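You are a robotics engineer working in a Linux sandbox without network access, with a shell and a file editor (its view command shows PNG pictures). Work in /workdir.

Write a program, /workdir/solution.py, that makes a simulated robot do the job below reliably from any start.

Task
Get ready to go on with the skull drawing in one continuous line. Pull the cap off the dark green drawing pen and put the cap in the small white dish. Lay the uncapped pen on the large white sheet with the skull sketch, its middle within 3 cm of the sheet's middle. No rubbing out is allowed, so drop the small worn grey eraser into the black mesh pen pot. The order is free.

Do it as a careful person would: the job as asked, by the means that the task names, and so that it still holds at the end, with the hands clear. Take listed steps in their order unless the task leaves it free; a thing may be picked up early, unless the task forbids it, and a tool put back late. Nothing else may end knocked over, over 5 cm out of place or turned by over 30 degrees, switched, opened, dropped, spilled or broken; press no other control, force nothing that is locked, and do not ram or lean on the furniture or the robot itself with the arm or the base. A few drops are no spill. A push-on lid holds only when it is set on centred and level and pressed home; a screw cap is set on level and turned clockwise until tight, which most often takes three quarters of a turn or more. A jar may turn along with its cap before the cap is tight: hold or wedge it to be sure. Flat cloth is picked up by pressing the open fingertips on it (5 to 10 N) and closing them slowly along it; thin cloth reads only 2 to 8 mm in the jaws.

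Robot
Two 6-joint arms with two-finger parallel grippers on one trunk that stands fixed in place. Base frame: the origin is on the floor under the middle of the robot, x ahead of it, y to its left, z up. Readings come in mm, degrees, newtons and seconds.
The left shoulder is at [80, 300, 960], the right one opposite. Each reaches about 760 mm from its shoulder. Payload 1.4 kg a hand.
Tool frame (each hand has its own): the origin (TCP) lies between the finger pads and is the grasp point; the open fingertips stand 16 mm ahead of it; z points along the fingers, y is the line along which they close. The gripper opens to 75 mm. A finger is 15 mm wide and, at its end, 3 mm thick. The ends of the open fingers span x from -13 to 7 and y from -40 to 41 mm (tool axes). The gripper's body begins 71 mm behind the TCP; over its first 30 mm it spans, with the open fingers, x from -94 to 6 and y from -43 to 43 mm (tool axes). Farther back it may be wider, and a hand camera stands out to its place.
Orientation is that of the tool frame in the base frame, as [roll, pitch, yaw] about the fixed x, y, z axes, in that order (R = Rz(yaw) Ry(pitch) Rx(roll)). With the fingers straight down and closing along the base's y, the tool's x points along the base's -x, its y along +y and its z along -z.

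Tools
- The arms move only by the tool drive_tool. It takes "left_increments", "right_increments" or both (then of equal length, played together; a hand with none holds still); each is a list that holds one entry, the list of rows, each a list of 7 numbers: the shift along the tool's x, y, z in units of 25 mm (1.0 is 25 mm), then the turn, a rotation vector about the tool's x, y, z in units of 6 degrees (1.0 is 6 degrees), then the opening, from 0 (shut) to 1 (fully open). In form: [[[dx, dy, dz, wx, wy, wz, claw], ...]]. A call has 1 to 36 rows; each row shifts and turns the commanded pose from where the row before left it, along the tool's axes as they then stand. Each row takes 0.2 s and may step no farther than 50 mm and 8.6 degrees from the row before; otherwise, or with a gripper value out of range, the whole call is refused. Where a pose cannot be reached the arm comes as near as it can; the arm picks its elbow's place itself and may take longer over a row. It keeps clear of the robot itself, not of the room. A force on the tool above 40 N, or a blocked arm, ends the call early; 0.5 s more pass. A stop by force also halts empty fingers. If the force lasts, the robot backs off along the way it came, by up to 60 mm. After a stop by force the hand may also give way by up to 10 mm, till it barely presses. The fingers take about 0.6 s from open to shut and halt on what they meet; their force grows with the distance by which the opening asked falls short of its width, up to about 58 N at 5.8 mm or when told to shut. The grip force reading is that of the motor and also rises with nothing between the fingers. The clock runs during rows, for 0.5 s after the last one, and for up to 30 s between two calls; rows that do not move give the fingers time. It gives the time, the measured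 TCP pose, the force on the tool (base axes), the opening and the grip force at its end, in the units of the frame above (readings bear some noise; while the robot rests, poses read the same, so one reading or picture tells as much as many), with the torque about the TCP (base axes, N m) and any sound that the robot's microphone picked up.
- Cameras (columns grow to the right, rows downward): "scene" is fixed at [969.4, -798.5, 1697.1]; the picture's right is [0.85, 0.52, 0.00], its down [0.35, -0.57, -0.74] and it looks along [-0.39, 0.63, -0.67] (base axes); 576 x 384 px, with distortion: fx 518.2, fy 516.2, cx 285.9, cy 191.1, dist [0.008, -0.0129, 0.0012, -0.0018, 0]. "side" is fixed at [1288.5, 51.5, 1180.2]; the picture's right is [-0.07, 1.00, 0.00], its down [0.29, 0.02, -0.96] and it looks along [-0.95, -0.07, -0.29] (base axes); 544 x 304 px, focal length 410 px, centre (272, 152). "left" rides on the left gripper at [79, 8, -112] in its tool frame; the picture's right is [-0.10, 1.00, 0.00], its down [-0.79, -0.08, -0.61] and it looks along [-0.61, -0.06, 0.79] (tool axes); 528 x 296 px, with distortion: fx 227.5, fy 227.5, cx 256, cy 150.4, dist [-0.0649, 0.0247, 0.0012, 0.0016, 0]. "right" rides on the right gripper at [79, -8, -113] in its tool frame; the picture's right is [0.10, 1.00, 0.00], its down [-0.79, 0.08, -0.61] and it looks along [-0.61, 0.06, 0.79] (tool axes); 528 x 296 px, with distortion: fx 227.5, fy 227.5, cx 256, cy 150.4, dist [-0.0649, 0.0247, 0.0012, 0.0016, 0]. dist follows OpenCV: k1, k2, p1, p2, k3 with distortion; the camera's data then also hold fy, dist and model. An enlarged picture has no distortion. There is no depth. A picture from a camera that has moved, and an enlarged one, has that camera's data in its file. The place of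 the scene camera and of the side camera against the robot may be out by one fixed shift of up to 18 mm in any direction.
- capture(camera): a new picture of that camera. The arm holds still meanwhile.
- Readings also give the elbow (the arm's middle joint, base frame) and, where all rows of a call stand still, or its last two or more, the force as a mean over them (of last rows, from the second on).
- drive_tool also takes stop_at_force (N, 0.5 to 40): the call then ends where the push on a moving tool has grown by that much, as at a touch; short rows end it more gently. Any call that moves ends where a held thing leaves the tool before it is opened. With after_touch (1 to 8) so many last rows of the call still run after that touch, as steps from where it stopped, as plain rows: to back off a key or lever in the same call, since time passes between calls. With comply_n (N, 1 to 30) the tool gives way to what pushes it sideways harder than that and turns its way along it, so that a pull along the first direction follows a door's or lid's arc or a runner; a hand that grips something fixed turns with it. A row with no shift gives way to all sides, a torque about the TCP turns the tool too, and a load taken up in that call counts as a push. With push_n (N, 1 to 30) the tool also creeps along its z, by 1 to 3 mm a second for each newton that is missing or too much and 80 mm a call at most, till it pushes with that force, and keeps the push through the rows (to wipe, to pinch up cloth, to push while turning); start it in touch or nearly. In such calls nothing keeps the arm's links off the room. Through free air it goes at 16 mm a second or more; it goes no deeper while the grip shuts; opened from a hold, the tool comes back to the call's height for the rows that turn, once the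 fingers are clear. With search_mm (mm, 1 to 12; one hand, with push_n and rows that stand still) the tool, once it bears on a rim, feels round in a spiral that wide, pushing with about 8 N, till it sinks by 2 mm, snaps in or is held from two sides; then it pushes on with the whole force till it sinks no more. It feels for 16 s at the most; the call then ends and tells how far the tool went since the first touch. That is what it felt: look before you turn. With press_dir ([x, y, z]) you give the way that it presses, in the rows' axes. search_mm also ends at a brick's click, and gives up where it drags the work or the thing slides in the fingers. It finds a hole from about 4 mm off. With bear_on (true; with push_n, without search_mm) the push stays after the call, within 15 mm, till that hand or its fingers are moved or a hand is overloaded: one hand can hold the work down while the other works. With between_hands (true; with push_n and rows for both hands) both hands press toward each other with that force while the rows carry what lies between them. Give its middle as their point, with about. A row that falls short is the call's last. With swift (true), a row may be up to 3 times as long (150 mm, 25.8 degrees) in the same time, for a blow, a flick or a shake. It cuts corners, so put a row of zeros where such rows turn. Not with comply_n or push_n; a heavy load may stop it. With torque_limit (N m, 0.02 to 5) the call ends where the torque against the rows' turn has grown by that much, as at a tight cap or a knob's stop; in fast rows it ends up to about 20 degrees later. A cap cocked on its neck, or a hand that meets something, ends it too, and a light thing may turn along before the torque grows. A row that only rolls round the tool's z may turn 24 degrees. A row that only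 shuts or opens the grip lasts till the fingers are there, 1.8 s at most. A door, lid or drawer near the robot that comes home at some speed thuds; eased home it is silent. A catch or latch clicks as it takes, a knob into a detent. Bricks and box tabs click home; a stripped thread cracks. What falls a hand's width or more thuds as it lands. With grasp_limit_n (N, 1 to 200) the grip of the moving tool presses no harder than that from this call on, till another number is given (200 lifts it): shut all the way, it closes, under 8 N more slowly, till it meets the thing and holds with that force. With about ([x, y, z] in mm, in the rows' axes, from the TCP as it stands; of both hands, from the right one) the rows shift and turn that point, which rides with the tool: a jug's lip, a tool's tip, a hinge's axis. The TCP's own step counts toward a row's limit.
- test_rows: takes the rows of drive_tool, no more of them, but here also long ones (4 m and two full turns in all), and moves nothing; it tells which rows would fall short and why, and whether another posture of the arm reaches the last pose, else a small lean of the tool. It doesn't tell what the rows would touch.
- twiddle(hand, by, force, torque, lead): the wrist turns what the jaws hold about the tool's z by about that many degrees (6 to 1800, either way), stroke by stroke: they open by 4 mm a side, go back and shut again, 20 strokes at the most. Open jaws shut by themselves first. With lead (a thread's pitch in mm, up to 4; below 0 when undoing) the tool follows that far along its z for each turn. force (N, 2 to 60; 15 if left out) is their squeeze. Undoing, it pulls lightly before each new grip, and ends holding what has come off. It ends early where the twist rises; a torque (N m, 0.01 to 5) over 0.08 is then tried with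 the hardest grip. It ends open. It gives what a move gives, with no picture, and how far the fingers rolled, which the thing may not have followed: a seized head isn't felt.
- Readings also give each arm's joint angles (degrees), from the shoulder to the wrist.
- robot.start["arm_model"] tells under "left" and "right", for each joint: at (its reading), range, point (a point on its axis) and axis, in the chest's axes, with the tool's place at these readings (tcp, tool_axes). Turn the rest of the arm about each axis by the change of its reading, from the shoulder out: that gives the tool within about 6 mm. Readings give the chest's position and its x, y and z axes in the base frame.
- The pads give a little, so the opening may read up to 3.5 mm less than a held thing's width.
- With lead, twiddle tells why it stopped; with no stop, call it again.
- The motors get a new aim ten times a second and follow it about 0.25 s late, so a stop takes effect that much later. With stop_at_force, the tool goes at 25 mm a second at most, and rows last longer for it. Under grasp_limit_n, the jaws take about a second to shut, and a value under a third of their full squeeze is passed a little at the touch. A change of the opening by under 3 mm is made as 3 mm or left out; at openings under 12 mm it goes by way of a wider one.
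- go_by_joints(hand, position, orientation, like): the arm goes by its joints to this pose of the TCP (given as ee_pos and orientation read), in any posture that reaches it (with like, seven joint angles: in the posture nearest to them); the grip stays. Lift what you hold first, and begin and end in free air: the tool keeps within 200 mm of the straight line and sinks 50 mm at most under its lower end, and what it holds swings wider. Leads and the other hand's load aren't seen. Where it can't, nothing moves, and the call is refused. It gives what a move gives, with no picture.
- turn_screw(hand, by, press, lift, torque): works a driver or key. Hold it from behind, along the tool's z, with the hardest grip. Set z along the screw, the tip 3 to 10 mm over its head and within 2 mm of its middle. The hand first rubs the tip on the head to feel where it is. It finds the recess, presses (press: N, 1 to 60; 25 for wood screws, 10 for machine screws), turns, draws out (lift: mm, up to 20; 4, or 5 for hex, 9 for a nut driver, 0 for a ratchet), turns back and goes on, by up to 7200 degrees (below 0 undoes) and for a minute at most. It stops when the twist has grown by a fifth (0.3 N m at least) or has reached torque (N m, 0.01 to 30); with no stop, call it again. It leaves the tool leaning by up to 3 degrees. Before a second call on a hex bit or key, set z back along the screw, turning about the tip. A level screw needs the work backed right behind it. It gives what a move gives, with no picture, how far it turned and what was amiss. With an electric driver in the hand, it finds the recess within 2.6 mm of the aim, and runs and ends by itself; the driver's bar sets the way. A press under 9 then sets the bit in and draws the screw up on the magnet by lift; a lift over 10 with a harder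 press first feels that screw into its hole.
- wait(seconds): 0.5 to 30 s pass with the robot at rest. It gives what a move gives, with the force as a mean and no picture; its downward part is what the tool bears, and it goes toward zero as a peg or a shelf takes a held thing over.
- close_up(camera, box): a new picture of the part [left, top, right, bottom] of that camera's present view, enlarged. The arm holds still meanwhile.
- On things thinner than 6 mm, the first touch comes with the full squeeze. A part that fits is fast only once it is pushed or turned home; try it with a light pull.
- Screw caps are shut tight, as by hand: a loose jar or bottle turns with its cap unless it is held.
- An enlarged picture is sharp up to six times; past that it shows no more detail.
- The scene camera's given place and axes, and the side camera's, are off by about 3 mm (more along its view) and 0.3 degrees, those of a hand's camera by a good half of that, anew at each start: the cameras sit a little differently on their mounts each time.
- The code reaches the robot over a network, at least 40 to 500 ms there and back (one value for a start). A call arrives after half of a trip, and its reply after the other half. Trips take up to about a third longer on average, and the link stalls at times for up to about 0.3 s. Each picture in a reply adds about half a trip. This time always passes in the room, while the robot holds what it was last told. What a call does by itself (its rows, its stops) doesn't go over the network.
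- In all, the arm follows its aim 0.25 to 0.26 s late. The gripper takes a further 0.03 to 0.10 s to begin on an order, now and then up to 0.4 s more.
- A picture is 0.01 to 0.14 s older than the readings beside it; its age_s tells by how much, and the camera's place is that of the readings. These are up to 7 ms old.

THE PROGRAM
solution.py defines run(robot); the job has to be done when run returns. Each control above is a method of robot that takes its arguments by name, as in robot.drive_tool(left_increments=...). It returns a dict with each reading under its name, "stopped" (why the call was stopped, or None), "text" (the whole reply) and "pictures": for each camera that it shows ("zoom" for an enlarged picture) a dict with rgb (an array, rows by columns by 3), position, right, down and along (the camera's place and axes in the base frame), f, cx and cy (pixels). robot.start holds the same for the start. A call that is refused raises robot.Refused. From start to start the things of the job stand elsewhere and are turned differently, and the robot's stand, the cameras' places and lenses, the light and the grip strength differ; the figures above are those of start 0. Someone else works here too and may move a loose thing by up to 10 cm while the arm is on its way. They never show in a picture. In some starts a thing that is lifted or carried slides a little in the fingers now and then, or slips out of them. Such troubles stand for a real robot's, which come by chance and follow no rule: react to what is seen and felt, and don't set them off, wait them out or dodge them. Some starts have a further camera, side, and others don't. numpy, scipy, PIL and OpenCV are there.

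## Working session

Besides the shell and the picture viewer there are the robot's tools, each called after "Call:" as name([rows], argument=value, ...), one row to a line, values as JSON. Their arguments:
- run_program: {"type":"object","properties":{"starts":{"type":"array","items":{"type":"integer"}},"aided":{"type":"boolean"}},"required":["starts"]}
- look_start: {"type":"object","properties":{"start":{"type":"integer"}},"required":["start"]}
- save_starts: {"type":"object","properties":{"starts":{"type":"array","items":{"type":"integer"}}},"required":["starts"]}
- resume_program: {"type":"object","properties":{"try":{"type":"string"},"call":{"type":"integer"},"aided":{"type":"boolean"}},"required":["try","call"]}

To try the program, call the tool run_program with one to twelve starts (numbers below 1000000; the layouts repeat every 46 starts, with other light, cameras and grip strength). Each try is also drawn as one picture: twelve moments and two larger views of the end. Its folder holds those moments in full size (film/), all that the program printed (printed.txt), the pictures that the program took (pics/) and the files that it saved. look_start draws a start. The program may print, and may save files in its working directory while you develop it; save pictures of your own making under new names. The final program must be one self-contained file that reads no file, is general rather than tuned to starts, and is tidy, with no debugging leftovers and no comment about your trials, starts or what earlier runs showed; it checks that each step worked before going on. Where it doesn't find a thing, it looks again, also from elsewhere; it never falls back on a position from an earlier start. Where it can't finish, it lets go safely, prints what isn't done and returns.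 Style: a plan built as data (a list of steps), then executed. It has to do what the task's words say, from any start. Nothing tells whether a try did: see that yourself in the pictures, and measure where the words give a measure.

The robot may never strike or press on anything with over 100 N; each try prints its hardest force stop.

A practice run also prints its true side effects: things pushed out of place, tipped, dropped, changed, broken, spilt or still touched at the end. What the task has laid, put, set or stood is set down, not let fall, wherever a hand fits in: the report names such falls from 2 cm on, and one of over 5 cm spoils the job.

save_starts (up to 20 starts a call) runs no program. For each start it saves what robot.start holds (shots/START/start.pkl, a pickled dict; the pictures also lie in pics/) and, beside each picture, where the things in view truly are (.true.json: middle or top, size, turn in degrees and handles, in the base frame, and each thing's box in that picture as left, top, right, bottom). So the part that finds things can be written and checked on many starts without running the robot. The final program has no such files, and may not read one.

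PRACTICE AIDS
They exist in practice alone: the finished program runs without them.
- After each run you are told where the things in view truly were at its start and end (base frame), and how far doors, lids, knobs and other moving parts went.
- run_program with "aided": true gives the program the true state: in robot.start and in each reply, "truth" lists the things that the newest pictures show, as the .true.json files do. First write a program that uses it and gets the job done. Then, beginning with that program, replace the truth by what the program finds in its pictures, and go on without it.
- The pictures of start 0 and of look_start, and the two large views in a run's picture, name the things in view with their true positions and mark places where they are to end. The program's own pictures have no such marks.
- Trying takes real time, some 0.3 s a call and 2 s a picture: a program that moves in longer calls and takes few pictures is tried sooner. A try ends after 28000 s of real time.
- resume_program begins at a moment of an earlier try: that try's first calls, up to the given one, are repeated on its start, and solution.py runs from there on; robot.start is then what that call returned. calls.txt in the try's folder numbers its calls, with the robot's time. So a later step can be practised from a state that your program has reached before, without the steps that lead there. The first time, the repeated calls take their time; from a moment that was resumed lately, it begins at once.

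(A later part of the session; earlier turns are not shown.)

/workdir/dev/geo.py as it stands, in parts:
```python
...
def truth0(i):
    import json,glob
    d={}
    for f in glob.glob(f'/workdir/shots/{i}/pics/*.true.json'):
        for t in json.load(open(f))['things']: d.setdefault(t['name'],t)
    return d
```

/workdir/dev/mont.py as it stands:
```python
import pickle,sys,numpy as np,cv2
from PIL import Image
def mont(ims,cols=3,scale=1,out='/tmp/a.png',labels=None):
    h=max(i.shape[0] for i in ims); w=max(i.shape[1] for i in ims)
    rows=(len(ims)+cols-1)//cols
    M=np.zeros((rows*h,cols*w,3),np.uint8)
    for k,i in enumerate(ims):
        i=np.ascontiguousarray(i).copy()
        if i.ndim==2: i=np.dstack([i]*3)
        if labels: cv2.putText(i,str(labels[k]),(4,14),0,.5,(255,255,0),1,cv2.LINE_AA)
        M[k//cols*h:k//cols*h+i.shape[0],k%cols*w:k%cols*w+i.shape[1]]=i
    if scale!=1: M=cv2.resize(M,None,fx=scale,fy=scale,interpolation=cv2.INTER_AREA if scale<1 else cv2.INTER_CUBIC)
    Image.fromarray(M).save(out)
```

View /tmp/a.png

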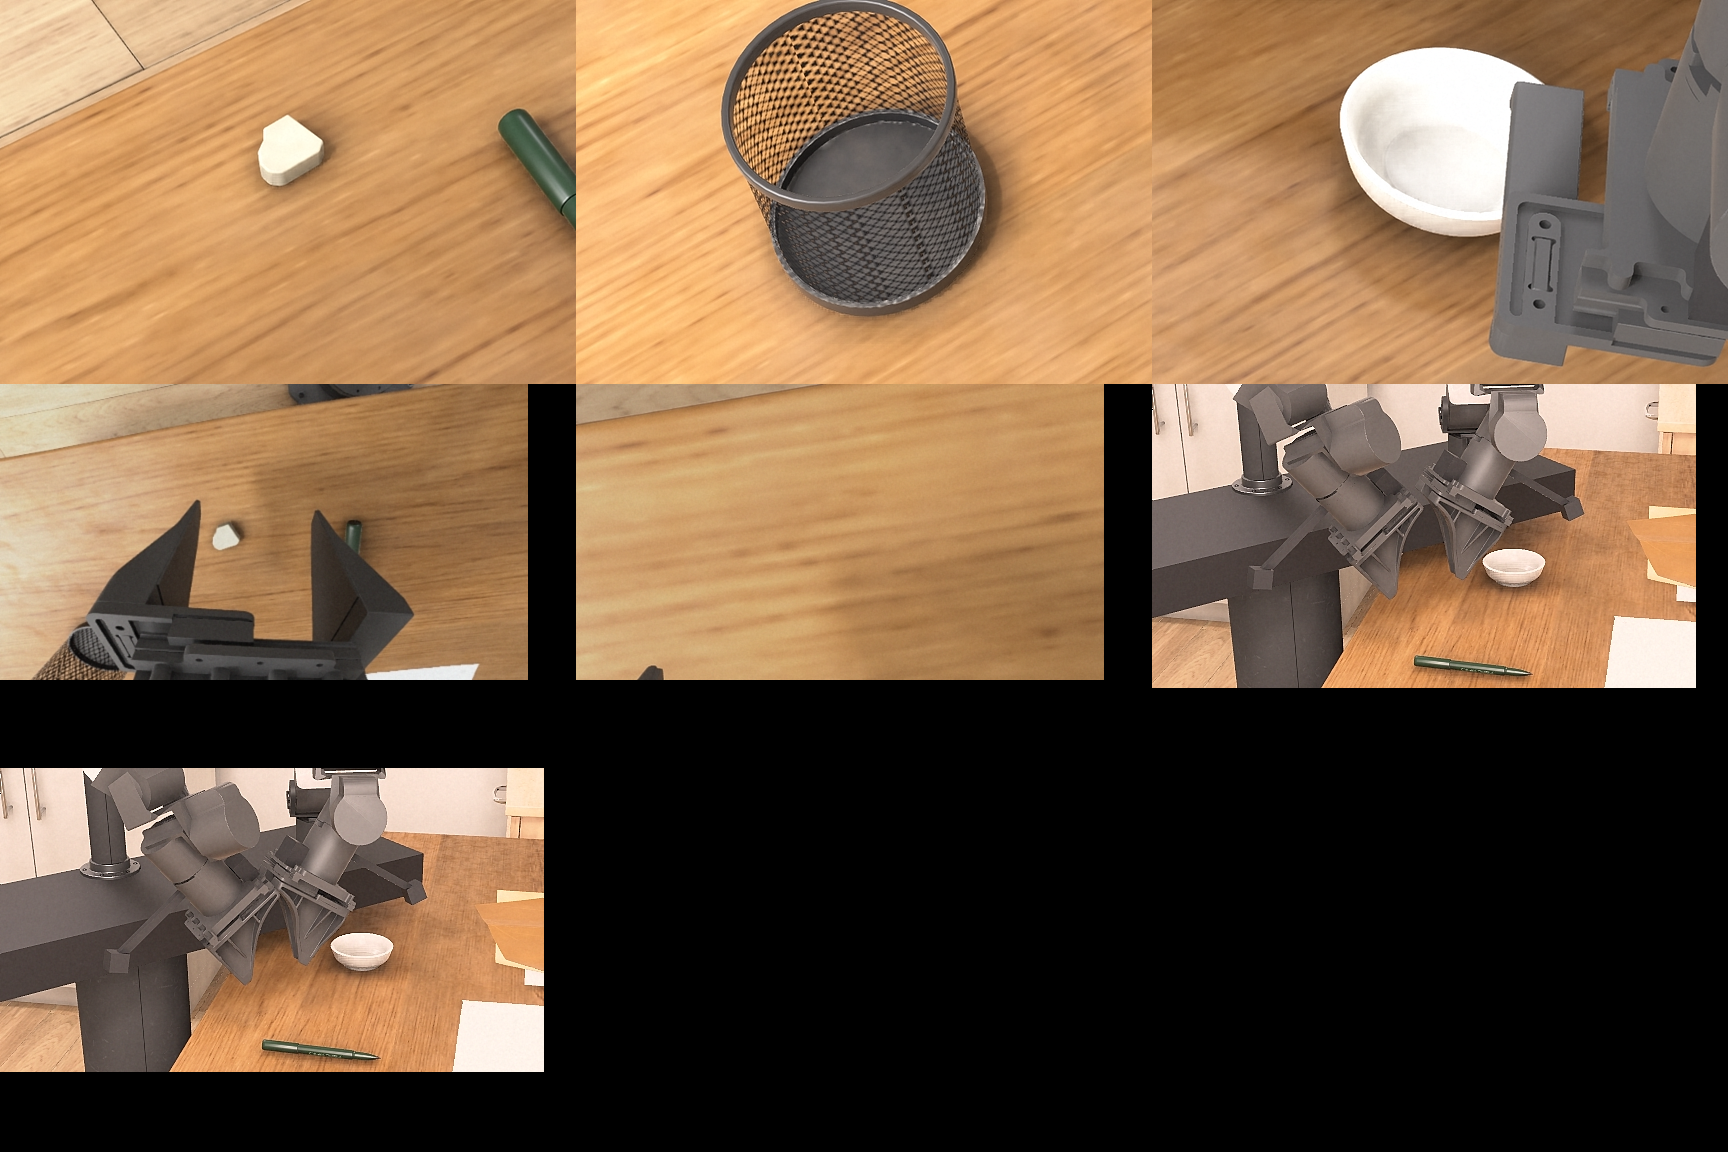

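```bash
cd /workdir; python3 - <<'E'
import pickle
print({(c,p.get('model'),p['rgb'].shape) for i in range(20) for c,p in pickle.load(open(f'shots/{i}/start.pkl','rb'))['pictures'].items()})
E
mkdir -p src; cat > src/a_geometry.py <<'E'
"""Uncap the drawing pen, lay it on the sketch, put its cap in the dish, drop the eraser in the pot.

The scene camera finds the things and maps the grain of the desk. Each picture from a hand is
matched to that map, which tells where the hand truly is. Grasps and routes are chosen with a
model of the arms. PLAN, at the end of the file, lists the steps and the check that goes with each.

Lengths are in mm, angles in degrees, places in the robot's base frame.
"""

import copy
import itertools
from dataclasses import dataclass
from typing import Callable

import cv2
import numpy as np
from scipy.spatial import cKDTree
from scipy.spatial.transform import Rotation

DESK = 750.0
REGION = np.array([[110.0, -560.0], [960.0, 620.0]])
UP = np.array([0.0, 0.0, 1.0])


class Trouble(Exception):
    """Something did not go as planned, and the step has to be taken up afresh."""


# ---------------------------------------------------------------------------- geometry

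def ramp(value, zero, one):
    return np.clip((value - zero) / (one - zero), 0.0, 1.0)


def wrap(angle):
    return (np.asarray(angle) + 180.0) % 360.0 - 180.0


def length(vector):
    return np.linalg.norm(vector, axis=-1)


def direction(yaw):
    angle = np.radians(yaw)
    return np.stack([np.cos(angle), np.sin(angle), np.zeros_like(angle)], -1)


def turn(axis, angle):
    """Matrices that turn by the given angle or angles about one unit axis."""
    cross = np.cross(np.eye(3), axis)
    angle = np.radians(angle)[..., None, None]
    return np.eye(3) + np.sin(angle) * cross + (1 - np.cos(angle)) * (cross @ cross)


def turned(matrix, vector):
    return np.einsum("...ij,...j->...i", matrix, vector)


def inverse(matrix):
    return np.swapaxes(matrix, -1, -2)


def angle_about(axis, start, end):
    sine = np.cross(start, end) @ axis
    cosine = np.sum(start * end, -1) - (start @ axis) * (end @ axis)
    return np.degrees(np.arctan2(sine, cosine))


def rotation_vector(matrix):
    return np.degrees(Rotation.from_matrix(matrix).as_rotvec())


def tool_axes(heading, lean):
    """Fingers tipped from straight down toward the heading; the jaws close level, across it."""
    return turn(UP, heading) @ turn([0.0, 1.0, 0.0], 180.0 - np.asarray(lean))


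def combinations(*choices):
    return np.array(list(itertools.product(*choices)), float).T


def ring(radius, count=16):
    return radius * direction(np.arange(count) * 360.0 / count)


def block(low, high, spacing=20.0):
    """Points on the faces of a box."""
    ticks = [np.linspace(a, b, int(abs(b - a) / spacing) + 2) for a, b in zip(low, high)]
    points = combinations(*ticks).T
    return points[np.any((points == low) | (points == high), axis=1)]


def sausage(start, end, radius):
    """Points round a link."""
    ball = combinations(*[(-1, 0, 1)] * 3).T
    ball = ball[length(ball) > 1.2]
    ball = radius * ball / length(ball)[:, None]
    return np.vstack([ball + at for at in np.linspace(start, end, int(length(end - start) / 50) + 2)])


def placed(points, spot, height=DESK):
    """Points of a thing's own frame, with the thing at spot = (x, y, yaw)."""
    return points @ turn(UP, spot[2]).T + [spot[0], spot[1], height]


# ---------------------------------------------------------------------------- the things

@dataclass
class Shape:
    parts: list           # convex point sets that make up the outline, standing on z = 0
    colour: str           # the View's map in which it stands out
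    middle: float         # height of its middle
    margin: float         # width of the band round it that must be of another colour
    wall: tuple = None    # a segment and its thickness, swept round the thing's axis
    lying: bool = False   # its axis is its own x, which runs from the nib to the cap

    @property
    def points(self):
        return np.vstack(self.parts)

    def gap(self, points, spot):
        """Distance from each point to the thing's surface."""
        x, y, z = np.moveaxis((points - [spot[0], spot[1], DESK]) @ turn(UP, spot[2]), -1, 0)
        a, b = (x, np.hypot(y, z - self.middle)) if self.lying else (np.hypot(x, y), z)
        (a0, b0), (a1, b1), thickness = self.wall
        da, db = a1 - a0, b1 - b0
        share = np.clip(((a - a0) * da + (b - b0) * db) / (da * da + db * db), 0, 1)
        return np.hypot(a - a0 - share * da, b - b0 - share * db) - thickness


def upright(*profile):
    return np.vstack([ring(radius) + height * UP for height, radius in profile])


def lying(*profile):
    return np.vstack([ring(radius, 10)[:, [2, 0, 1]] + [x, 0, 6.3] for x, radius in profile])


def rim(radius, height):
    inner, outer = ring(radius - 3.5), ring(radius + 0.5)
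    return [np.array([edge[i - k] + z * UP for edge in (inner, outer) for k in (0, 1)
                      for z in (height - 4, height)]) for i in range(len(inner))]


POT_HEIGHT = 98.0
DISH_FLOOR = 4.0
SHEET_SIZE = np.array([416.0, 297.0])
NIB = lying((-65, 0.8), (-58, 2.3), (-45, 4.3), (-32, 5.0))
SHAPES = {
    "capped pen": Shape([NIB, lying((-31, 5.8), (37, 5.8)), lying((37, 6.6), (80.5, 6.4))],
                        "green", 6.3, 5, ((-62, 0), (75, 0), 6.5), True),
    "pen": Shape([NIB, lying((-31, 5.8), (64.5, 5.8))], "green", 6.0, 5, ((-62, 0), (60, 0), 6), True),
    "cap": Shape([lying((-22, 6.6), (22, 6.4))], "green", 6.5, 5, ((-16, 0), (16, 0), 7), True),
    "eraser": Shape([upright((0, 12.3), (8.5, 12.3))], "pale", 4.3, 7, ((0, 4), (10, 4), 5)),
    "dish": Shape([upright((0, 24), (12, 36), (26, 44.5), (29, 44.5))], "pale", 15, 8,
                  ((23, 2), (43, 27), 2.5)),
    "pot": Shape([upright((0, 39.5), (6, 39.5))] + rim(39.5, POT_HEIGHT), "dark", 49, 7,
                 ((38.5, 0), (38.5, POT_HEIGHT - 2), 2)),
    "sheet": Shape([block([*-SHEET_SIZE / 2, 1], [*SHEET_SIZE / 2, 2], 500)], "pale", 1, 22),
}
RODS = ("capped pen", "pen", "cap")


E
cat > src/b_vision.py <<'E'
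# ---------------------------------------------------------------------------- pictures

class View:
    """One picture, freed of distortion, with its camera and its colours set against the wood's."""

    def __init__(self, picture):
        self.position = np.array(picture["position"], float)
        axes = np.array([picture["right"], picture["down"], picture["along"]], float).T
        self.axes = Rotation.from_matrix(axes).as_matrix()
        self.focal = np.array([picture["f"], picture.get("fy") or picture["f"]])
        self.centre = np.array([picture["cx"], picture["cy"]]) - 0.5
        rgb = np.asarray(picture["rgb"], np.float32)
        self.size = rgb.shape[1::-1]
        self.clear = np.ones(rgb.shape[:2], np.float32)
        if picture.get("dist") is not None:
            lens = np.diag([*self.focal, 1.0])
            lens[:2, 2] = self.centre
            maps = cv2.initUndistortRectifyMap(lens, np.array(picture["dist"], float), None, lens,
                                               self.size, cv2.CV_32FC1)
            rgb = np.clip(cv2.remap(rgb, *maps, cv2.INTER_CUBIC, borderMode=cv2.BORDER_REPLICATE), 0, 255)
            self.clear = cv2.remap(self.clear, *maps, cv2.INTER_NEAREST)
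        self.tone = np.log(rgb @ np.float32([0.5, 1, 1]) + 10)
        red, green, blue = np.moveaxis(np.log(cv2.GaussianBlur(rgb, (0, 0), 0.7) + 4), -1, 0)
        warmth, redness = red - blue, red - green
        wood = (warmth > 0.5) & (redness > 0.17)
        if wood.mean() > 0.02:
            wood &= warmth > np.percentile(warmth[wood], 70) - 0.15
            norm = [np.median(channel[wood]) for channel in (warmth, redness, green)]
        else:
            norm = [np.median(warmth) + 0.74, np.median(redness) + 0.32, np.median(green) - 0.9]
        plain = (norm[0] - warmth) / 0.7
        light = green - norm[2]
        greenness = norm[1] - redness - 0.3 * plain
        self.maps = {name: np.float32(value) for name, value in {
            "wood": (plain < 0.42) & (plain > -0.6) & (light > -1.1),
            "pale": ramp(plain, 0.35, 0.65) * ramp(light, -0.5, -0.1),
            "bright": ramp(plain, 0.4, 0.7) * ramp(light, 0.0, 0.35),
            "dark": ramp(plain, 0.3, 0.65) * ramp(light, 0.45, 0.1),
            "green": ramp(plain, 0.35, 0.7) * np.maximum(ramp(light, 0.45, 0.05), ramp(greenness, 0.06, 0.12)),
            "greenness": greenness * ramp(plain, 0.3, 0.6) * ramp(light, 0.7, 0.4),
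        }.items()}

    def moved(self, position, axes):
        view = copy.copy(self)
        view.position, view.axes = position, axes
        return view

    def pixels(self, points):
        local = (points - self.position) @ self.axes
        depth = local[..., 2]
        return self.centre + self.focal * local[..., :2] / np.maximum(depth, 1.0)[..., None], depth

    def rays(self, pixels):
        flat = (pixels - self.centre) / self.focal
        return np.concatenate([flat, np.ones_like(flat[..., :1])], -1)

    def hit(self, rays, height=DESK):
        rays = rays @ self.axes.T
        return self.position + rays * (height - self.position[2]) / np.minimum(rays[..., 2:], -1e-3)

    def footprint(self, points):
        """How many mm of the desk one pixel covers at these points, the long way."""
        away = points - self.position
        return (away @ self.axes[:, 2]) / self.focal[0] * length(away) / np.maximum(-away[..., 2], 1.0)

    def hide(self, parts, margin):
        """Mark what lies behind these convex point sets as not seen."""
        for part in parts:
            pixels, depth = self.pixels(part)
            if np.sum(depth > 20) > 2:
                hull = cv2.convexHull(np.int32(np.clip(pixels[depth > 20], -5000, 5000)))
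                width = 2 * margin * self.focal[0] / np.median(depth[depth > 20])
                cv2.fillConvexPoly(self.clear, hull, 0)
                cv2.polylines(self.clear, [hull], True, 0, max(1, round(width)))

    def from_above(self, images, low, high, step, height=DESK, coarsest=9.0):
        """The images laid out on a level plane (rows along y), and where they are seen."""
        x, y = np.meshgrid(np.arange(low[0], high[0], step), np.arange(low[1], high[1], step))
        points = np.dstack([x, y, np.full_like(x, height)])
        pixels, depth = self.pixels(points)
        pixels = np.float32(pixels)
        seen = cv2.remap(self.clear, pixels, None, cv2.INTER_NEAREST)
        seen *= (depth > 20) & (self.footprint(points) < coarsest)
        return [cv2.remap(image, pixels, None, cv2.INTER_LINEAR) for image in images], seen

    def grain(self, low, high):
        """The wood's grain seen from above at 1 mm a pixel, and where there is any."""
        bare = cv2.erode(self.maps["wood"], np.ones((5, 5)))
        (tone, bare), seen = self.from_above([self.tone, bare], low, high, 1.0, coarsest=5.0)
        mask = np.float32(bare > 0.9) * seen

        def smooth(image, sigma):
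            return cv2.GaussianBlur(image * mask, (0, 0), sigma) / (cv2.GaussianBlur(mask, (0, 0), sigma) + 1e-3)

        tone = tone - smooth(tone, 5.0)
        detail = smooth(tone, 1.2)
        return np.clip(detail / np.sqrt(smooth(detail * detail, 10.0) + 2e-5), -2, 2) * mask, mask


# ---------------------------------------------------------------------------- finding things

@dataclass
class Sighting:
    spot: np.ndarray      # x, y, yaw
    score: float          # colour inside the outline less colour round it; 1 at best
    seen: float           # share of the outline that is in sight
    view: View

    @property
    def match(self):
        return self.score / max(self.seen, 0.01)


def fit_outline(view, name, spot):
    """Move the thing's outline from spot to where it suits the picture best."""
    shape = SHAPES[name]
    points, splits = shape.points, np.cumsum([len(part) for part in shape.parts])[:-1]
    pixels, depth = view.pixels(placed(points, spot))
    low, high = pixels.min(0), pixels.max(0)
    if depth.min() < 25 or np.any(high < 0) or np.any(low > view.size):
        return Sighting(spot, 0.0, 0.0, view)
    per_mm = view.focal[0] / depth.mean()
    border = (2 * shape.margin + 12) * per_mm
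    zoom = min(230 / (np.max(high - low) + 2 * border), 1.6 / per_mm)
    low = low - border
    size = np.int32((high + border - low) * zoom) + 1
    crop = np.c_[zoom * np.eye(2), -zoom * low]
    clear = cv2.warpAffine(view.clear, crop, size).ravel()
    vote = clear * (cv2.warpAffine(view.maps[shape.colour], crop, size).ravel() - 0.5)
    band = max(2, round(2 * shape.margin * per_mm * zoom))

    def rate(at):
        corners = np.int32((view.pixels(placed(points, at))[0] - low) * zoom * 16)
        hulls = [cv2.convexHull(part) for part in np.split(corners, splits)]
        label = np.zeros(size[::-1], np.uint8)
        cv2.polylines(label, hulls, True, 1, band, cv2.LINE_8, 4)
        for hull in hulls:
            cv2.fillConvexPoly(label, hull, 2, cv2.LINE_8, 4)
        around, inside = label.ravel() == 1, label.ravel() == 2
        if not (around.any() and inside.any()):
            return Sighting(at, -1.0, 0.0, view)
        return Sighting(at, vote[inside].mean() - vote[around].mean(),
                        (clear[inside].mean() + clear[around].mean()) / 2, view)

    best = rate(np.array(spot, float))
    if best.seen < 0.15:
        return best
    radius = length(points[:, :2]).max()
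    for step in shape.margin * np.array([1.2, 0.6, 0.3, 0.15, 0.07]):
        ahead = direction(best.spot[2])
        moves = [ahead, np.cross(UP, ahead)]
        if shape.lying or name == "sheet":
            moves.append(np.degrees(UP / radius))
        for _ in range(5):
            before = best
            for move, sign in itertools.product(moves, (1, -1)):
                best = max(best, rate(best.spot + sign * step * move), key=lambda s: s.score)
            if best is before:
                break
    return best


def round_seeds(view, colour, radius, height, count=3):
    """Places where a disc of this colour stands out from what is round it."""
    step = min(4.0, radius / 6)
    (image,), seen = view.from_above([view.maps[colour]], *REGION, step, DESK + height)
    ticks = np.arange(-1.7 * radius // step, 1.7 * radius // step + 2) * step
    apart = np.hypot(*np.meshgrid(ticks, ticks)) / radius
    disc, band = apart < 0.9, (apart > 1.2) & (apart < 1.7)
    score = cv2.filter2D((image - 0.5) * seen, -1, np.float32(disc / disc.sum() - band / band.sum()))
    seeds = []
    for _ in range(count):
        _, value, _, at = cv2.minMaxLoc(score)
        if value > 0.25:
            seeds.append(np.r_[REGION[0] + step * np.array(at), 0.0])
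        cv2.circle(score, at, round(1.5 * radius / step), 0, -1)
    return seeds


def rod_seeds(view, name):
    """Ways to lay the pen or its cap over each green streak."""
    sigma = np.clip(view.focal[0] / (view.position[2] - DESK), 0.6, 2.0)
    greenness = cv2.GaussianBlur(view.maps["greenness"] * view.clear, (0, 0), sigma)
    (image,), seen = view.from_above([greenness], *REGION, 1.5, DESK + 6)
    mask = cv2.morphologyEx(np.uint8(image * seen > 0.055), cv2.MORPH_CLOSE, np.ones((5, 5)))
    count, labels, stats, _ = cv2.connectedComponentsWithStats(mask)
    ends = SHAPES[name].points[:, 0].min(), SHAPES[name].points[:, 0].max()
    seeds = []
    for label in sorted(range(1, count), key=lambda k: -stats[k, cv2.CC_STAT_AREA])[:5]:
        points = REGION[0] + 1.5 * np.argwhere(labels == label)[:, ::-1]
        if len(points) < 50:
            continue
        middle = points.mean(0)
        axes = np.linalg.svd(points - middle, full_matrices=False)[2]
        along, across = axes @ (points - middle).T
        if across.std() > 8 or not 0.3 < np.ptp(along) / (ends[1] - ends[0]) < 2.2:
            continue
        for sign in (1,) if name == "cap" else (1, -1):
            yaw = np.degrees(np.arctan2(*(sign * axes[0])[::-1]))
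            shifts = [(sign * along).min() - ends[0], (sign * along).max() - ends[1]]
            for shift in shifts if np.ptp(shifts) > 25 else [np.mean(shifts)]:
                seeds.append(np.r_[middle + shift * sign * axes[0], yaw])
    return seeds


def sheet_seeds(view):
    """Ways to lay the sheet into the corners of the largest white patch."""
    (image,), seen = view.from_above([view.maps["bright"]], *REGION, 4.0)
    mask = cv2.morphologyEx(np.uint8(image * seen > 0.5), cv2.MORPH_OPEN, np.ones((7, 7)))
    outlines = cv2.findContours(mask, cv2.RETR_EXTERNAL, cv2.CHAIN_APPROX_SIMPLE)[0]
    if not outlines:
        return []
    outline = cv2.approxPolyDP(max(outlines, key=cv2.contourArea), 3, True)
    corners = np.c_[REGION[0] + 4.0 * outline[:, 0], np.zeros(len(outline))]
    seeds = []
    for start, end in zip(corners, np.roll(corners, -1, 0)):
        if length(end - start) < 150:
            continue
        along = (end - start) / length(end - start)
        inward = np.cross(UP, along) * np.sign(np.cross(along, corners.mean(0) - start)[2])
        yaw = np.degrees(np.arctan2(along[1], along[0]))
        for (side, depth), extra in ((SHEET_SIZE, 0), (SHEET_SIZE[::-1], 90)):
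            for middle in (start + along * side / 2, end - along * side / 2):
                seed = middle + inward * depth / 2 + (yaw + extra) * UP
                if all(length(seed[:2] - other[:2]) > 25 for other in seeds):
                    seeds.append(seed)
    return seeds


def seeds_for(view, name):
    if name in RODS:
        return rod_seeds(view, name)
    if name == "sheet":
        return sheet_seeds(view)
    return round_seeds(view, *{"eraser": ("bright", 12, 7), "dish": ("bright", 43, 24), "pot": ("dark", 39, 4)}[name])


def mean_over(view, colour, points):
    """Mean of a colour map at those of the points that are in sight."""
    pixels = np.float32(view.pixels(points)[0])[None]
    clear = cv2.remap(view.clear, pixels, None, cv2.INTER_NEAREST)
    return np.sum(cv2.remap(view.maps[colour], pixels, None, cv2.INTER_LINEAR) * clear) / max(clear.sum(), 1)


def convincing(name, sighting):
    view, spot, shape = sighting.view, sighting.spot, SHAPES[name]
    if sighting.seen < 0.45 or sighting.match < {"pot": 0.45, "sheet": 0.75, "dish": 0.6}.get(name, 0.5):
        return False
    if shape.lying:
        (first, _), (last, _), _ = shape.wall
        axis = np.linspace([max(first, -30), 0, shape.middle], [last, 0, shape.middle], 12)
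        return mean_over(view, "greenness", placed(np.vstack([axis + [0, y, 0] for y in (-3, 0, 3)]), spot)) > 0.05
    if name == "eraser":
        return (mean_over(view, "bright", placed(ring(5) + 8 * UP, spot)) > 0.6
                and mean_over(view, "wood", placed(ring(30), spot)) > 0.45)
    return True


def find_in(view, name, last=None):
    """The best sighting of a thing in one picture, or None."""
    sightings = [] if last is None else [fit_outline(view, name, last)]
    if not (sightings and sightings[0].match > 0.75 and convincing(name, sightings[0])):
        sightings += [fit_outline(view, name, seed) for seed in seeds_for(view, name)]
    return max((s for s in sightings if convincing(name, s)), key=lambda s: s.score, default=None)


def kind_of_rod(view, name, spot):
    """Which of the pen, the capped pen and the cap explains the green thing at spot best."""
    scores = {name: fit_outline(view, name, spot).score}
    for rival in set(RODS) - {name}:
        near = [seed for seed in rod_seeds(view, rival) if length(seed[:2] - spot[:2]) < 75]
        scores[rival] = max((fit_outline(view, rival, seed).score for seed in near), default=0.0)
    return max(scores, key=scores.get)


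def eraser_outline(sighting):
    """The edge of the eraser's top face about its middle, or None where the view is too poor."""
    view, middle = sighting.view, sighting.spot[:2]
    if sighting.seen < 0.9 or view.footprint(np.r_[middle, DESK]) > 1.7:
        return None
    (image,), _ = view.from_above([view.maps["bright"]], middle - 20, middle + 20, 0.5, DESK + 8.5)
    outlines = cv2.findContours(np.uint8(image > 0.6), cv2.RETR_EXTERNAL, cv2.CHAIN_APPROX_NONE)[0]
    return max(outlines, key=cv2.contourArea)[:, 0] * 0.5 - 20 if outlines else None


E
cat > dev/t5.py <<'E'
import sys,time,pickle,os; sys.path.insert(0,'dev')
from mont import mont; from geo import truth0
exec(open('src/a_geometry.py').read()+open('src/b_vision.py').read())
np.set_printoptions(suppress=True,linewidth=170,precision=1)
N={'capped pen':'drawing pen','eraser':'worn eraser','dish':'mixing dish','pot':'pen pot','sheet':'drawing sheet'}
for i in sorted(map(int,os.listdir('shots'))):
    S=pickle.load(open(f'shots/{i}/start.pkl','rb')); v=View(S['pictures']['scene']); T=truth0(i); t=time.time()
    R={n:find_in(v,n) for n in N}; t=time.time()-t
    ok=[n for n in N if R[n] is not None]
    P=np.array([R[n].spot[:2] for n in ok]); Q=np.array([T[N[n]]['centre'][:2] for n in ok])
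    good=length(P-Q)<45
    p,q=P[good]-P[good].mean(0),Q[good]-Q[good].mean(0); k=(p*q).sum()/(q*q).sum(); e=(P-P[good].mean(0))/k-(Q-Q[good].mean(0))
    print(i,'k%.3f'%k,' '.join('%s:%.2f/%.2f/%.1f'%(n[:3],R[n].match,R[n].seen,length(x)) for n,x in zip(ok,e)),'MISSING',set(N)-set(ok),'yaw',round(wrap(R['capped pen'].spot[2])),kind_of_rod(v,'capped pen',R['capped pen'].spot),round(t,1))
E
python3 dev/t5.py
```

```text
{('right', 'radial', (296, 528, 3)), ('side', None, (304, 544, 3)), ('scene', 'radial', (384, 576, 3)), ('left', 'radial', (296, 528, 3))}
0 k1.003 cap:0.74/1.00/0.9 era:0.82/1.00/1.7 dis:0.69/1.00/1.1 pot:0.75/1.00/0.1 she:0.94/1.00/1.0 MISSING set() yaw -139 pen 0.4
1 k1.025 cap:0.77/1.00/2.0 era:0.81/1.00/1.1 dis:0.68/1.00/0.2 pot:0.71/1.00/1.4 she:0.89/1.00/3.2 MISSING set() yaw -139 pen 0.4
2 k1.018 cap:0.79/1.00/0.5 era:0.72/1.00/0.5 dis:0.69/1.00/1.1 pot:0.73/1.00/0.6 she:0.93/0.66/0.9 MISSING set() yaw -138 capped pen 0.4
3 k1.012 cap:0.78/1.00/1.6 era:0.79/1.00/2.0 dis:0.69/1.00/2.3 pot:0.73/1.00/0.9 she:0.95/0.61/2.7 MISSING set() yaw -138 capped pen 0.4
4 k1.013 cap:0.77/1.00/2.7 era:0.73/1.00/3.8 dis:0.68/1.00/3.5 pot:0.74/1.00/1.7 she:0.94/0.64/1.1 MISSING set() yaw -138 capped pen 0.4
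5 k1.026 cap:0.79/1.00/1.3 era:0.78/1.00/2.5 dis:0.63/1.00/2.9 pot:0.69/1.00/1.3 she:0.87/0.88/0.2 MISSING set() yaw -138 capped pen 0.4
6 k1.006 cap:0.78/1.00/1.4 era:0.80/1.00/2.5 dis:0.65/1.00/2.4 pot:0.75/1.00/0.3 she:0.95/0.80/1.0 MISSING set() yaw -138 capped pen 0.4
7 k1.012 cap:0.79/1.00/1.6 era:0.79/1.00/1.6 dis:0.68/1.00/2.2 pot:0.74/1.00/1.1 she:0.94/0.87/1.2 MISSING set() yaw -138 capped pen 0.5
8 k0.999 cap:0.70/1.00/2.9 era:0.76/1.00/1.2 dis:0.69/1.00/5.0 pot:0.70/1.00/3.3 she:0.93/0.63/5.8 MISSING set() yaw -138 pen 0.3
9 k1.010 cap:0.78/1.00/2.0 era:0.77/1.00/2.2 pot:0.70/1.00/0.8 she:0.92/0.65/1.5 MISSING {'dish'} yaw -138 capped pen 0.3
10 k0.990 cap:0.73/1.00/5.2 era:0.77/1.00/2.4 dis:0.65/1.00/2.2 pot:0.65/1.00/5.8 she:0.93/0.65/7.0 MISSING set() yaw -137 pen 0.4
11 k1.016 cap:0.78/1.00/2.8 era:0.82/1.00/2.0 dis:0.68/1.00/0.8 pot:0.72/1.00/1.4 she:0.93/0.87/2.1 MISSING set() yaw -139 pen 0.4
12 k1.010 cap:0.79/1.00/1.8 era:0.79/1.00/1.6 dis:0.67/1.00/0.7 pot:0.72/1.00/4.4 she:0.94/1.00/1.2 MISSING set() yaw -138 pen 0.4
13 k1.011 cap:0.78/1.00/2.7 era:0.71/1.00/3.8 dis:0.75/1.00/2.0 pot:0.65/1.00/0.1 she:0.95/0.61/0.8 MISSING set() yaw -138 capped pen 0.3
14 k1.011 cap:0.78/1.00/1.3 era:0.81/1.00/1.5 pot:0.73/1.00/0.6 she:0.93/0.96/1.6 MISSING {'dish'} yaw -138 capped pen 0.3
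15 k1.019 cap:0.79/1.00/3.0 era:0.80/1.00/0.2 dis:0.64/1.00/2.5 pot:0.63/1.00/0.4 she:0.89/0.86/0.7 MISSING set() yaw -139 capped pen 0.4
16 k1.017 cap:0.70/1.00/1.6 era:0.82/1.00/3.5 dis:0.72/1.00/3.1 pot:0.59/1.00/1.6 she:0.94/0.59/6.1 MISSING set() yaw -137 capped pen 0.4
17 k1.009 cap:0.79/1.00/1.1 era:0.80/1.00/4.2 dis:0.63/1.00/4.3 pot:0.74/1.00/1.7 she:0.93/0.87/1.6 MISSING set() yaw -138 capped pen 0.4
18 k1.009 cap:0.78/1.00/1.3 era:0.81/1.00/1.5 dis:0.69/1.00/1.1 pot:0.75/1.00/1.1 she:0.93/1.00/2.5 MISSING set() yaw -138 pen 0.3
19 k1.009 cap:0.76/1.00/1.7 era:0.81/1.00/2.2 dis:0.67/1.00/1.3 pot:0.76/1.00/2.7 she:0.90/1.00/3.8 MISSING set() yaw -138 pen 0.3
```

```bash
cd /workdir; ls; ls src dev runs; cat src/a_geometry.py
```

```text
dev
pics
runs
shots
solution.py
src
start0
dev:
geo.py
kin.py
lib0.py
mont.py
reg.py
t1.py
t2.py
t3.py
t4.py
t5.py

runs:
002_start0
003_start1
003_start2
004_start2

src:
a_geometry.py
b_vision.py
"""Uncap the drawing pen, lay it on the sketch, put its cap in the dish, drop the eraser in the pot.

The scene camera finds the things and maps the grain of the desk. Each picture from a hand is
matched to that map, which tells where the hand truly is. Grasps and routes are chosen with a
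model of the arms. PLAN, at the end of the file, lists the steps and the check that goes with each.

Lengths are in mm, angles in degrees, places in the robot's base frame.
"""

import copy
import itertools
from dataclasses import dataclass
from typing import Callable

import cv2
import numpy as np
from scipy.spatial import cKDTree
from scipy.spatial.transform import Rotation

DESK = 750.0
REGION = np.array([[110.0, -560.0], [960.0, 620.0]])
UP = np.array([0.0, 0.0, 1.0])


class Trouble(Exception):
    """Something did not go as planned, and the step has to be taken up afresh."""


# ---------------------------------------------------------------------------- geometry

def ramp(value, zero, one):
    return np.clip((value - zero) / (one - zero), 0.0, 1.0)


def wrap(angle):
    return (np.asarray(angle) + 180.0) % 360.0 - 180.0


def length(vector):
    return np.linalg.norm(vector, axis=-1)


def direction(yaw):
    angle = np.radians(yaw)
    return np.stack([np.cos(angle), np.sin(angle), np.zeros_like(angle)], -1)


def turn(axis, angle):
    """Matrices that turn by the given angle or angles about one unit axis."""
    cross = np.cross(np.eye(3), axis)
    angle = np.radians(angle)[..., None, None]
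    return np.eye(3) + np.sin(angle) * cross + (1 - np.cos(angle)) * (cross @ cross)


def turned(matrix, vector):
    return np.einsum("...ij,...j->...i", matrix, vector)


def inverse(matrix):
    return np.swapaxes(matrix, -1, -2)


def angle_about(axis, start, end):
    sine = np.cross(start, end) @ axis
    cosine = np.sum(start * end, -1) - (start @ axis) * (end @ axis)
    return np.degrees(np.arctan2(sine, cosine))


def rotation_vector(matrix):
    return np.degrees(Rotation.from_matrix(matrix).as_rotvec())


def tool_axes(heading, lean):
    """Fingers tipped from straight down toward the heading; the jaws close level, across it."""
    return turn(UP, heading) @ turn([0.0, 1.0, 0.0], 180.0 - np.asarray(lean))


def combinations(*choices):
    return np.array(list(itertools.product(*choices)), float).T


def ring(radius, count=16):
    return radius * direction(np.arange(count) * 360.0 / count)


def block(low, high, spacing=20.0):
    """Points on the faces of a box."""
    ticks = [np.linspace(a, b, int(abs(b - a) / spacing) + 2) for a, b in zip(low, high)]
    points = combinations(*ticks).T
    return points[np.any((points == low) | (points == high), axis=1)]


def sausage(start, end, radius):
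    """Points round a link."""
    ball = combinations(*[(-1, 0, 1)] * 3).T
    ball = ball[length(ball) > 1.2]
    ball = radius * ball / length(ball)[:, None]
    return np.vstack([ball + at for at in np.linspace(start, end, int(length(end - start) / 50) + 2)])


def placed(points, spot, height=DESK):
    """Points of a thing's own frame, with the thing at spot = (x, y, yaw)."""
    return points @ turn(UP, spot[2]).T + [spot[0], spot[1], height]


# ---------------------------------------------------------------------------- the things

@dataclass
class Shape:
    parts: list           # convex point sets that make up the outline, standing on z = 0
    colour: str           # the View's map in which it stands out
    middle: float         # height of its middle
    margin: float         # width of the band round it that must be of another colour
    wall: tuple = None    # a segment and its thickness, swept round the thing's axis
    lying: bool = False   # its axis is its own x, which runs from the nib to the cap

    @property
    def points(self):
        return np.vstack(self.parts)

    def gap(self, points, spot):
        """Distance from each point to the thing's surface."""
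        x, y, z = np.moveaxis((points - [spot[0], spot[1], DESK]) @ turn(UP, spot[2]), -1, 0)
        a, b = (x, np.hypot(y, z - self.middle)) if self.lying else (np.hypot(x, y), z)
        (a0, b0), (a1, b1), thickness = self.wall
        da, db = a1 - a0, b1 - b0
        share = np.clip(((a - a0) * da + (b - b0) * db) / (da * da + db * db), 0, 1)
        return np.hypot(a - a0 - share * da, b - b0 - share * db) - thickness


def upright(*profile):
    return np.vstack([ring(radius) + height * UP for height, radius in profile])


def lying(*profile):
    return np.vstack([ring(radius, 10)[:, [2, 0, 1]] + [x, 0, 6.3] for x, radius in profile])


def rim(radius, height):
    inner, outer = ring(radius - 3.5), ring(radius + 0.5)
    return [np.array([edge[i - k] + z * UP for edge in (inner, outer) for k in (0, 1)
                      for z in (height - 4, height)]) for i in range(len(inner))]


POT_HEIGHT = 98.0
DISH_FLOOR = 4.0
SHEET_SIZE = np.array([416.0, 297.0])
NIB = lying((-65, 0.8), (-58, 2.3), (-45, 4.3), (-32, 5.0))
SHAPES = {
    "capped pen": Shape([NIB, lying((-31, 5.8), (37, 5.8)), lying((37, 6.6), (80.5, 6.4))],
                        "green", 6.3, 5, ((-62, 0), (75, 0), 6.5), True),
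    "pen": Shape([NIB, lying((-31, 5.8), (64.5, 5.8))], "green", 6.0, 5, ((-62, 0), (60, 0), 6), True),
    "cap": Shape([lying((-22, 6.6), (22, 6.4))], "green", 6.5, 5, ((-16, 0), (16, 0), 7), True),
    "eraser": Shape([upright((0, 12.3), (8.5, 12.3))], "pale", 4.3, 7, ((0, 4), (10, 4), 5)),
    "dish": Shape([upright((0, 24), (12, 36), (26, 44.5), (29, 44.5))], "pale", 15, 8,
                  ((23, 2), (43, 27), 2.5)),
    "pot": Shape([upright((0, 39.5), (6, 39.5))] + rim(39.5, POT_HEIGHT), "dark", 49, 7,
                 ((38.5, 0), (38.5, POT_HEIGHT - 2), 2)),
    "sheet": Shape([block([*-SHEET_SIZE / 2, 1], [*SHEET_SIZE / 2, 2], 500)], "pale", 1, 22),
}
RODS = ("capped pen", "pen", "cap")
```

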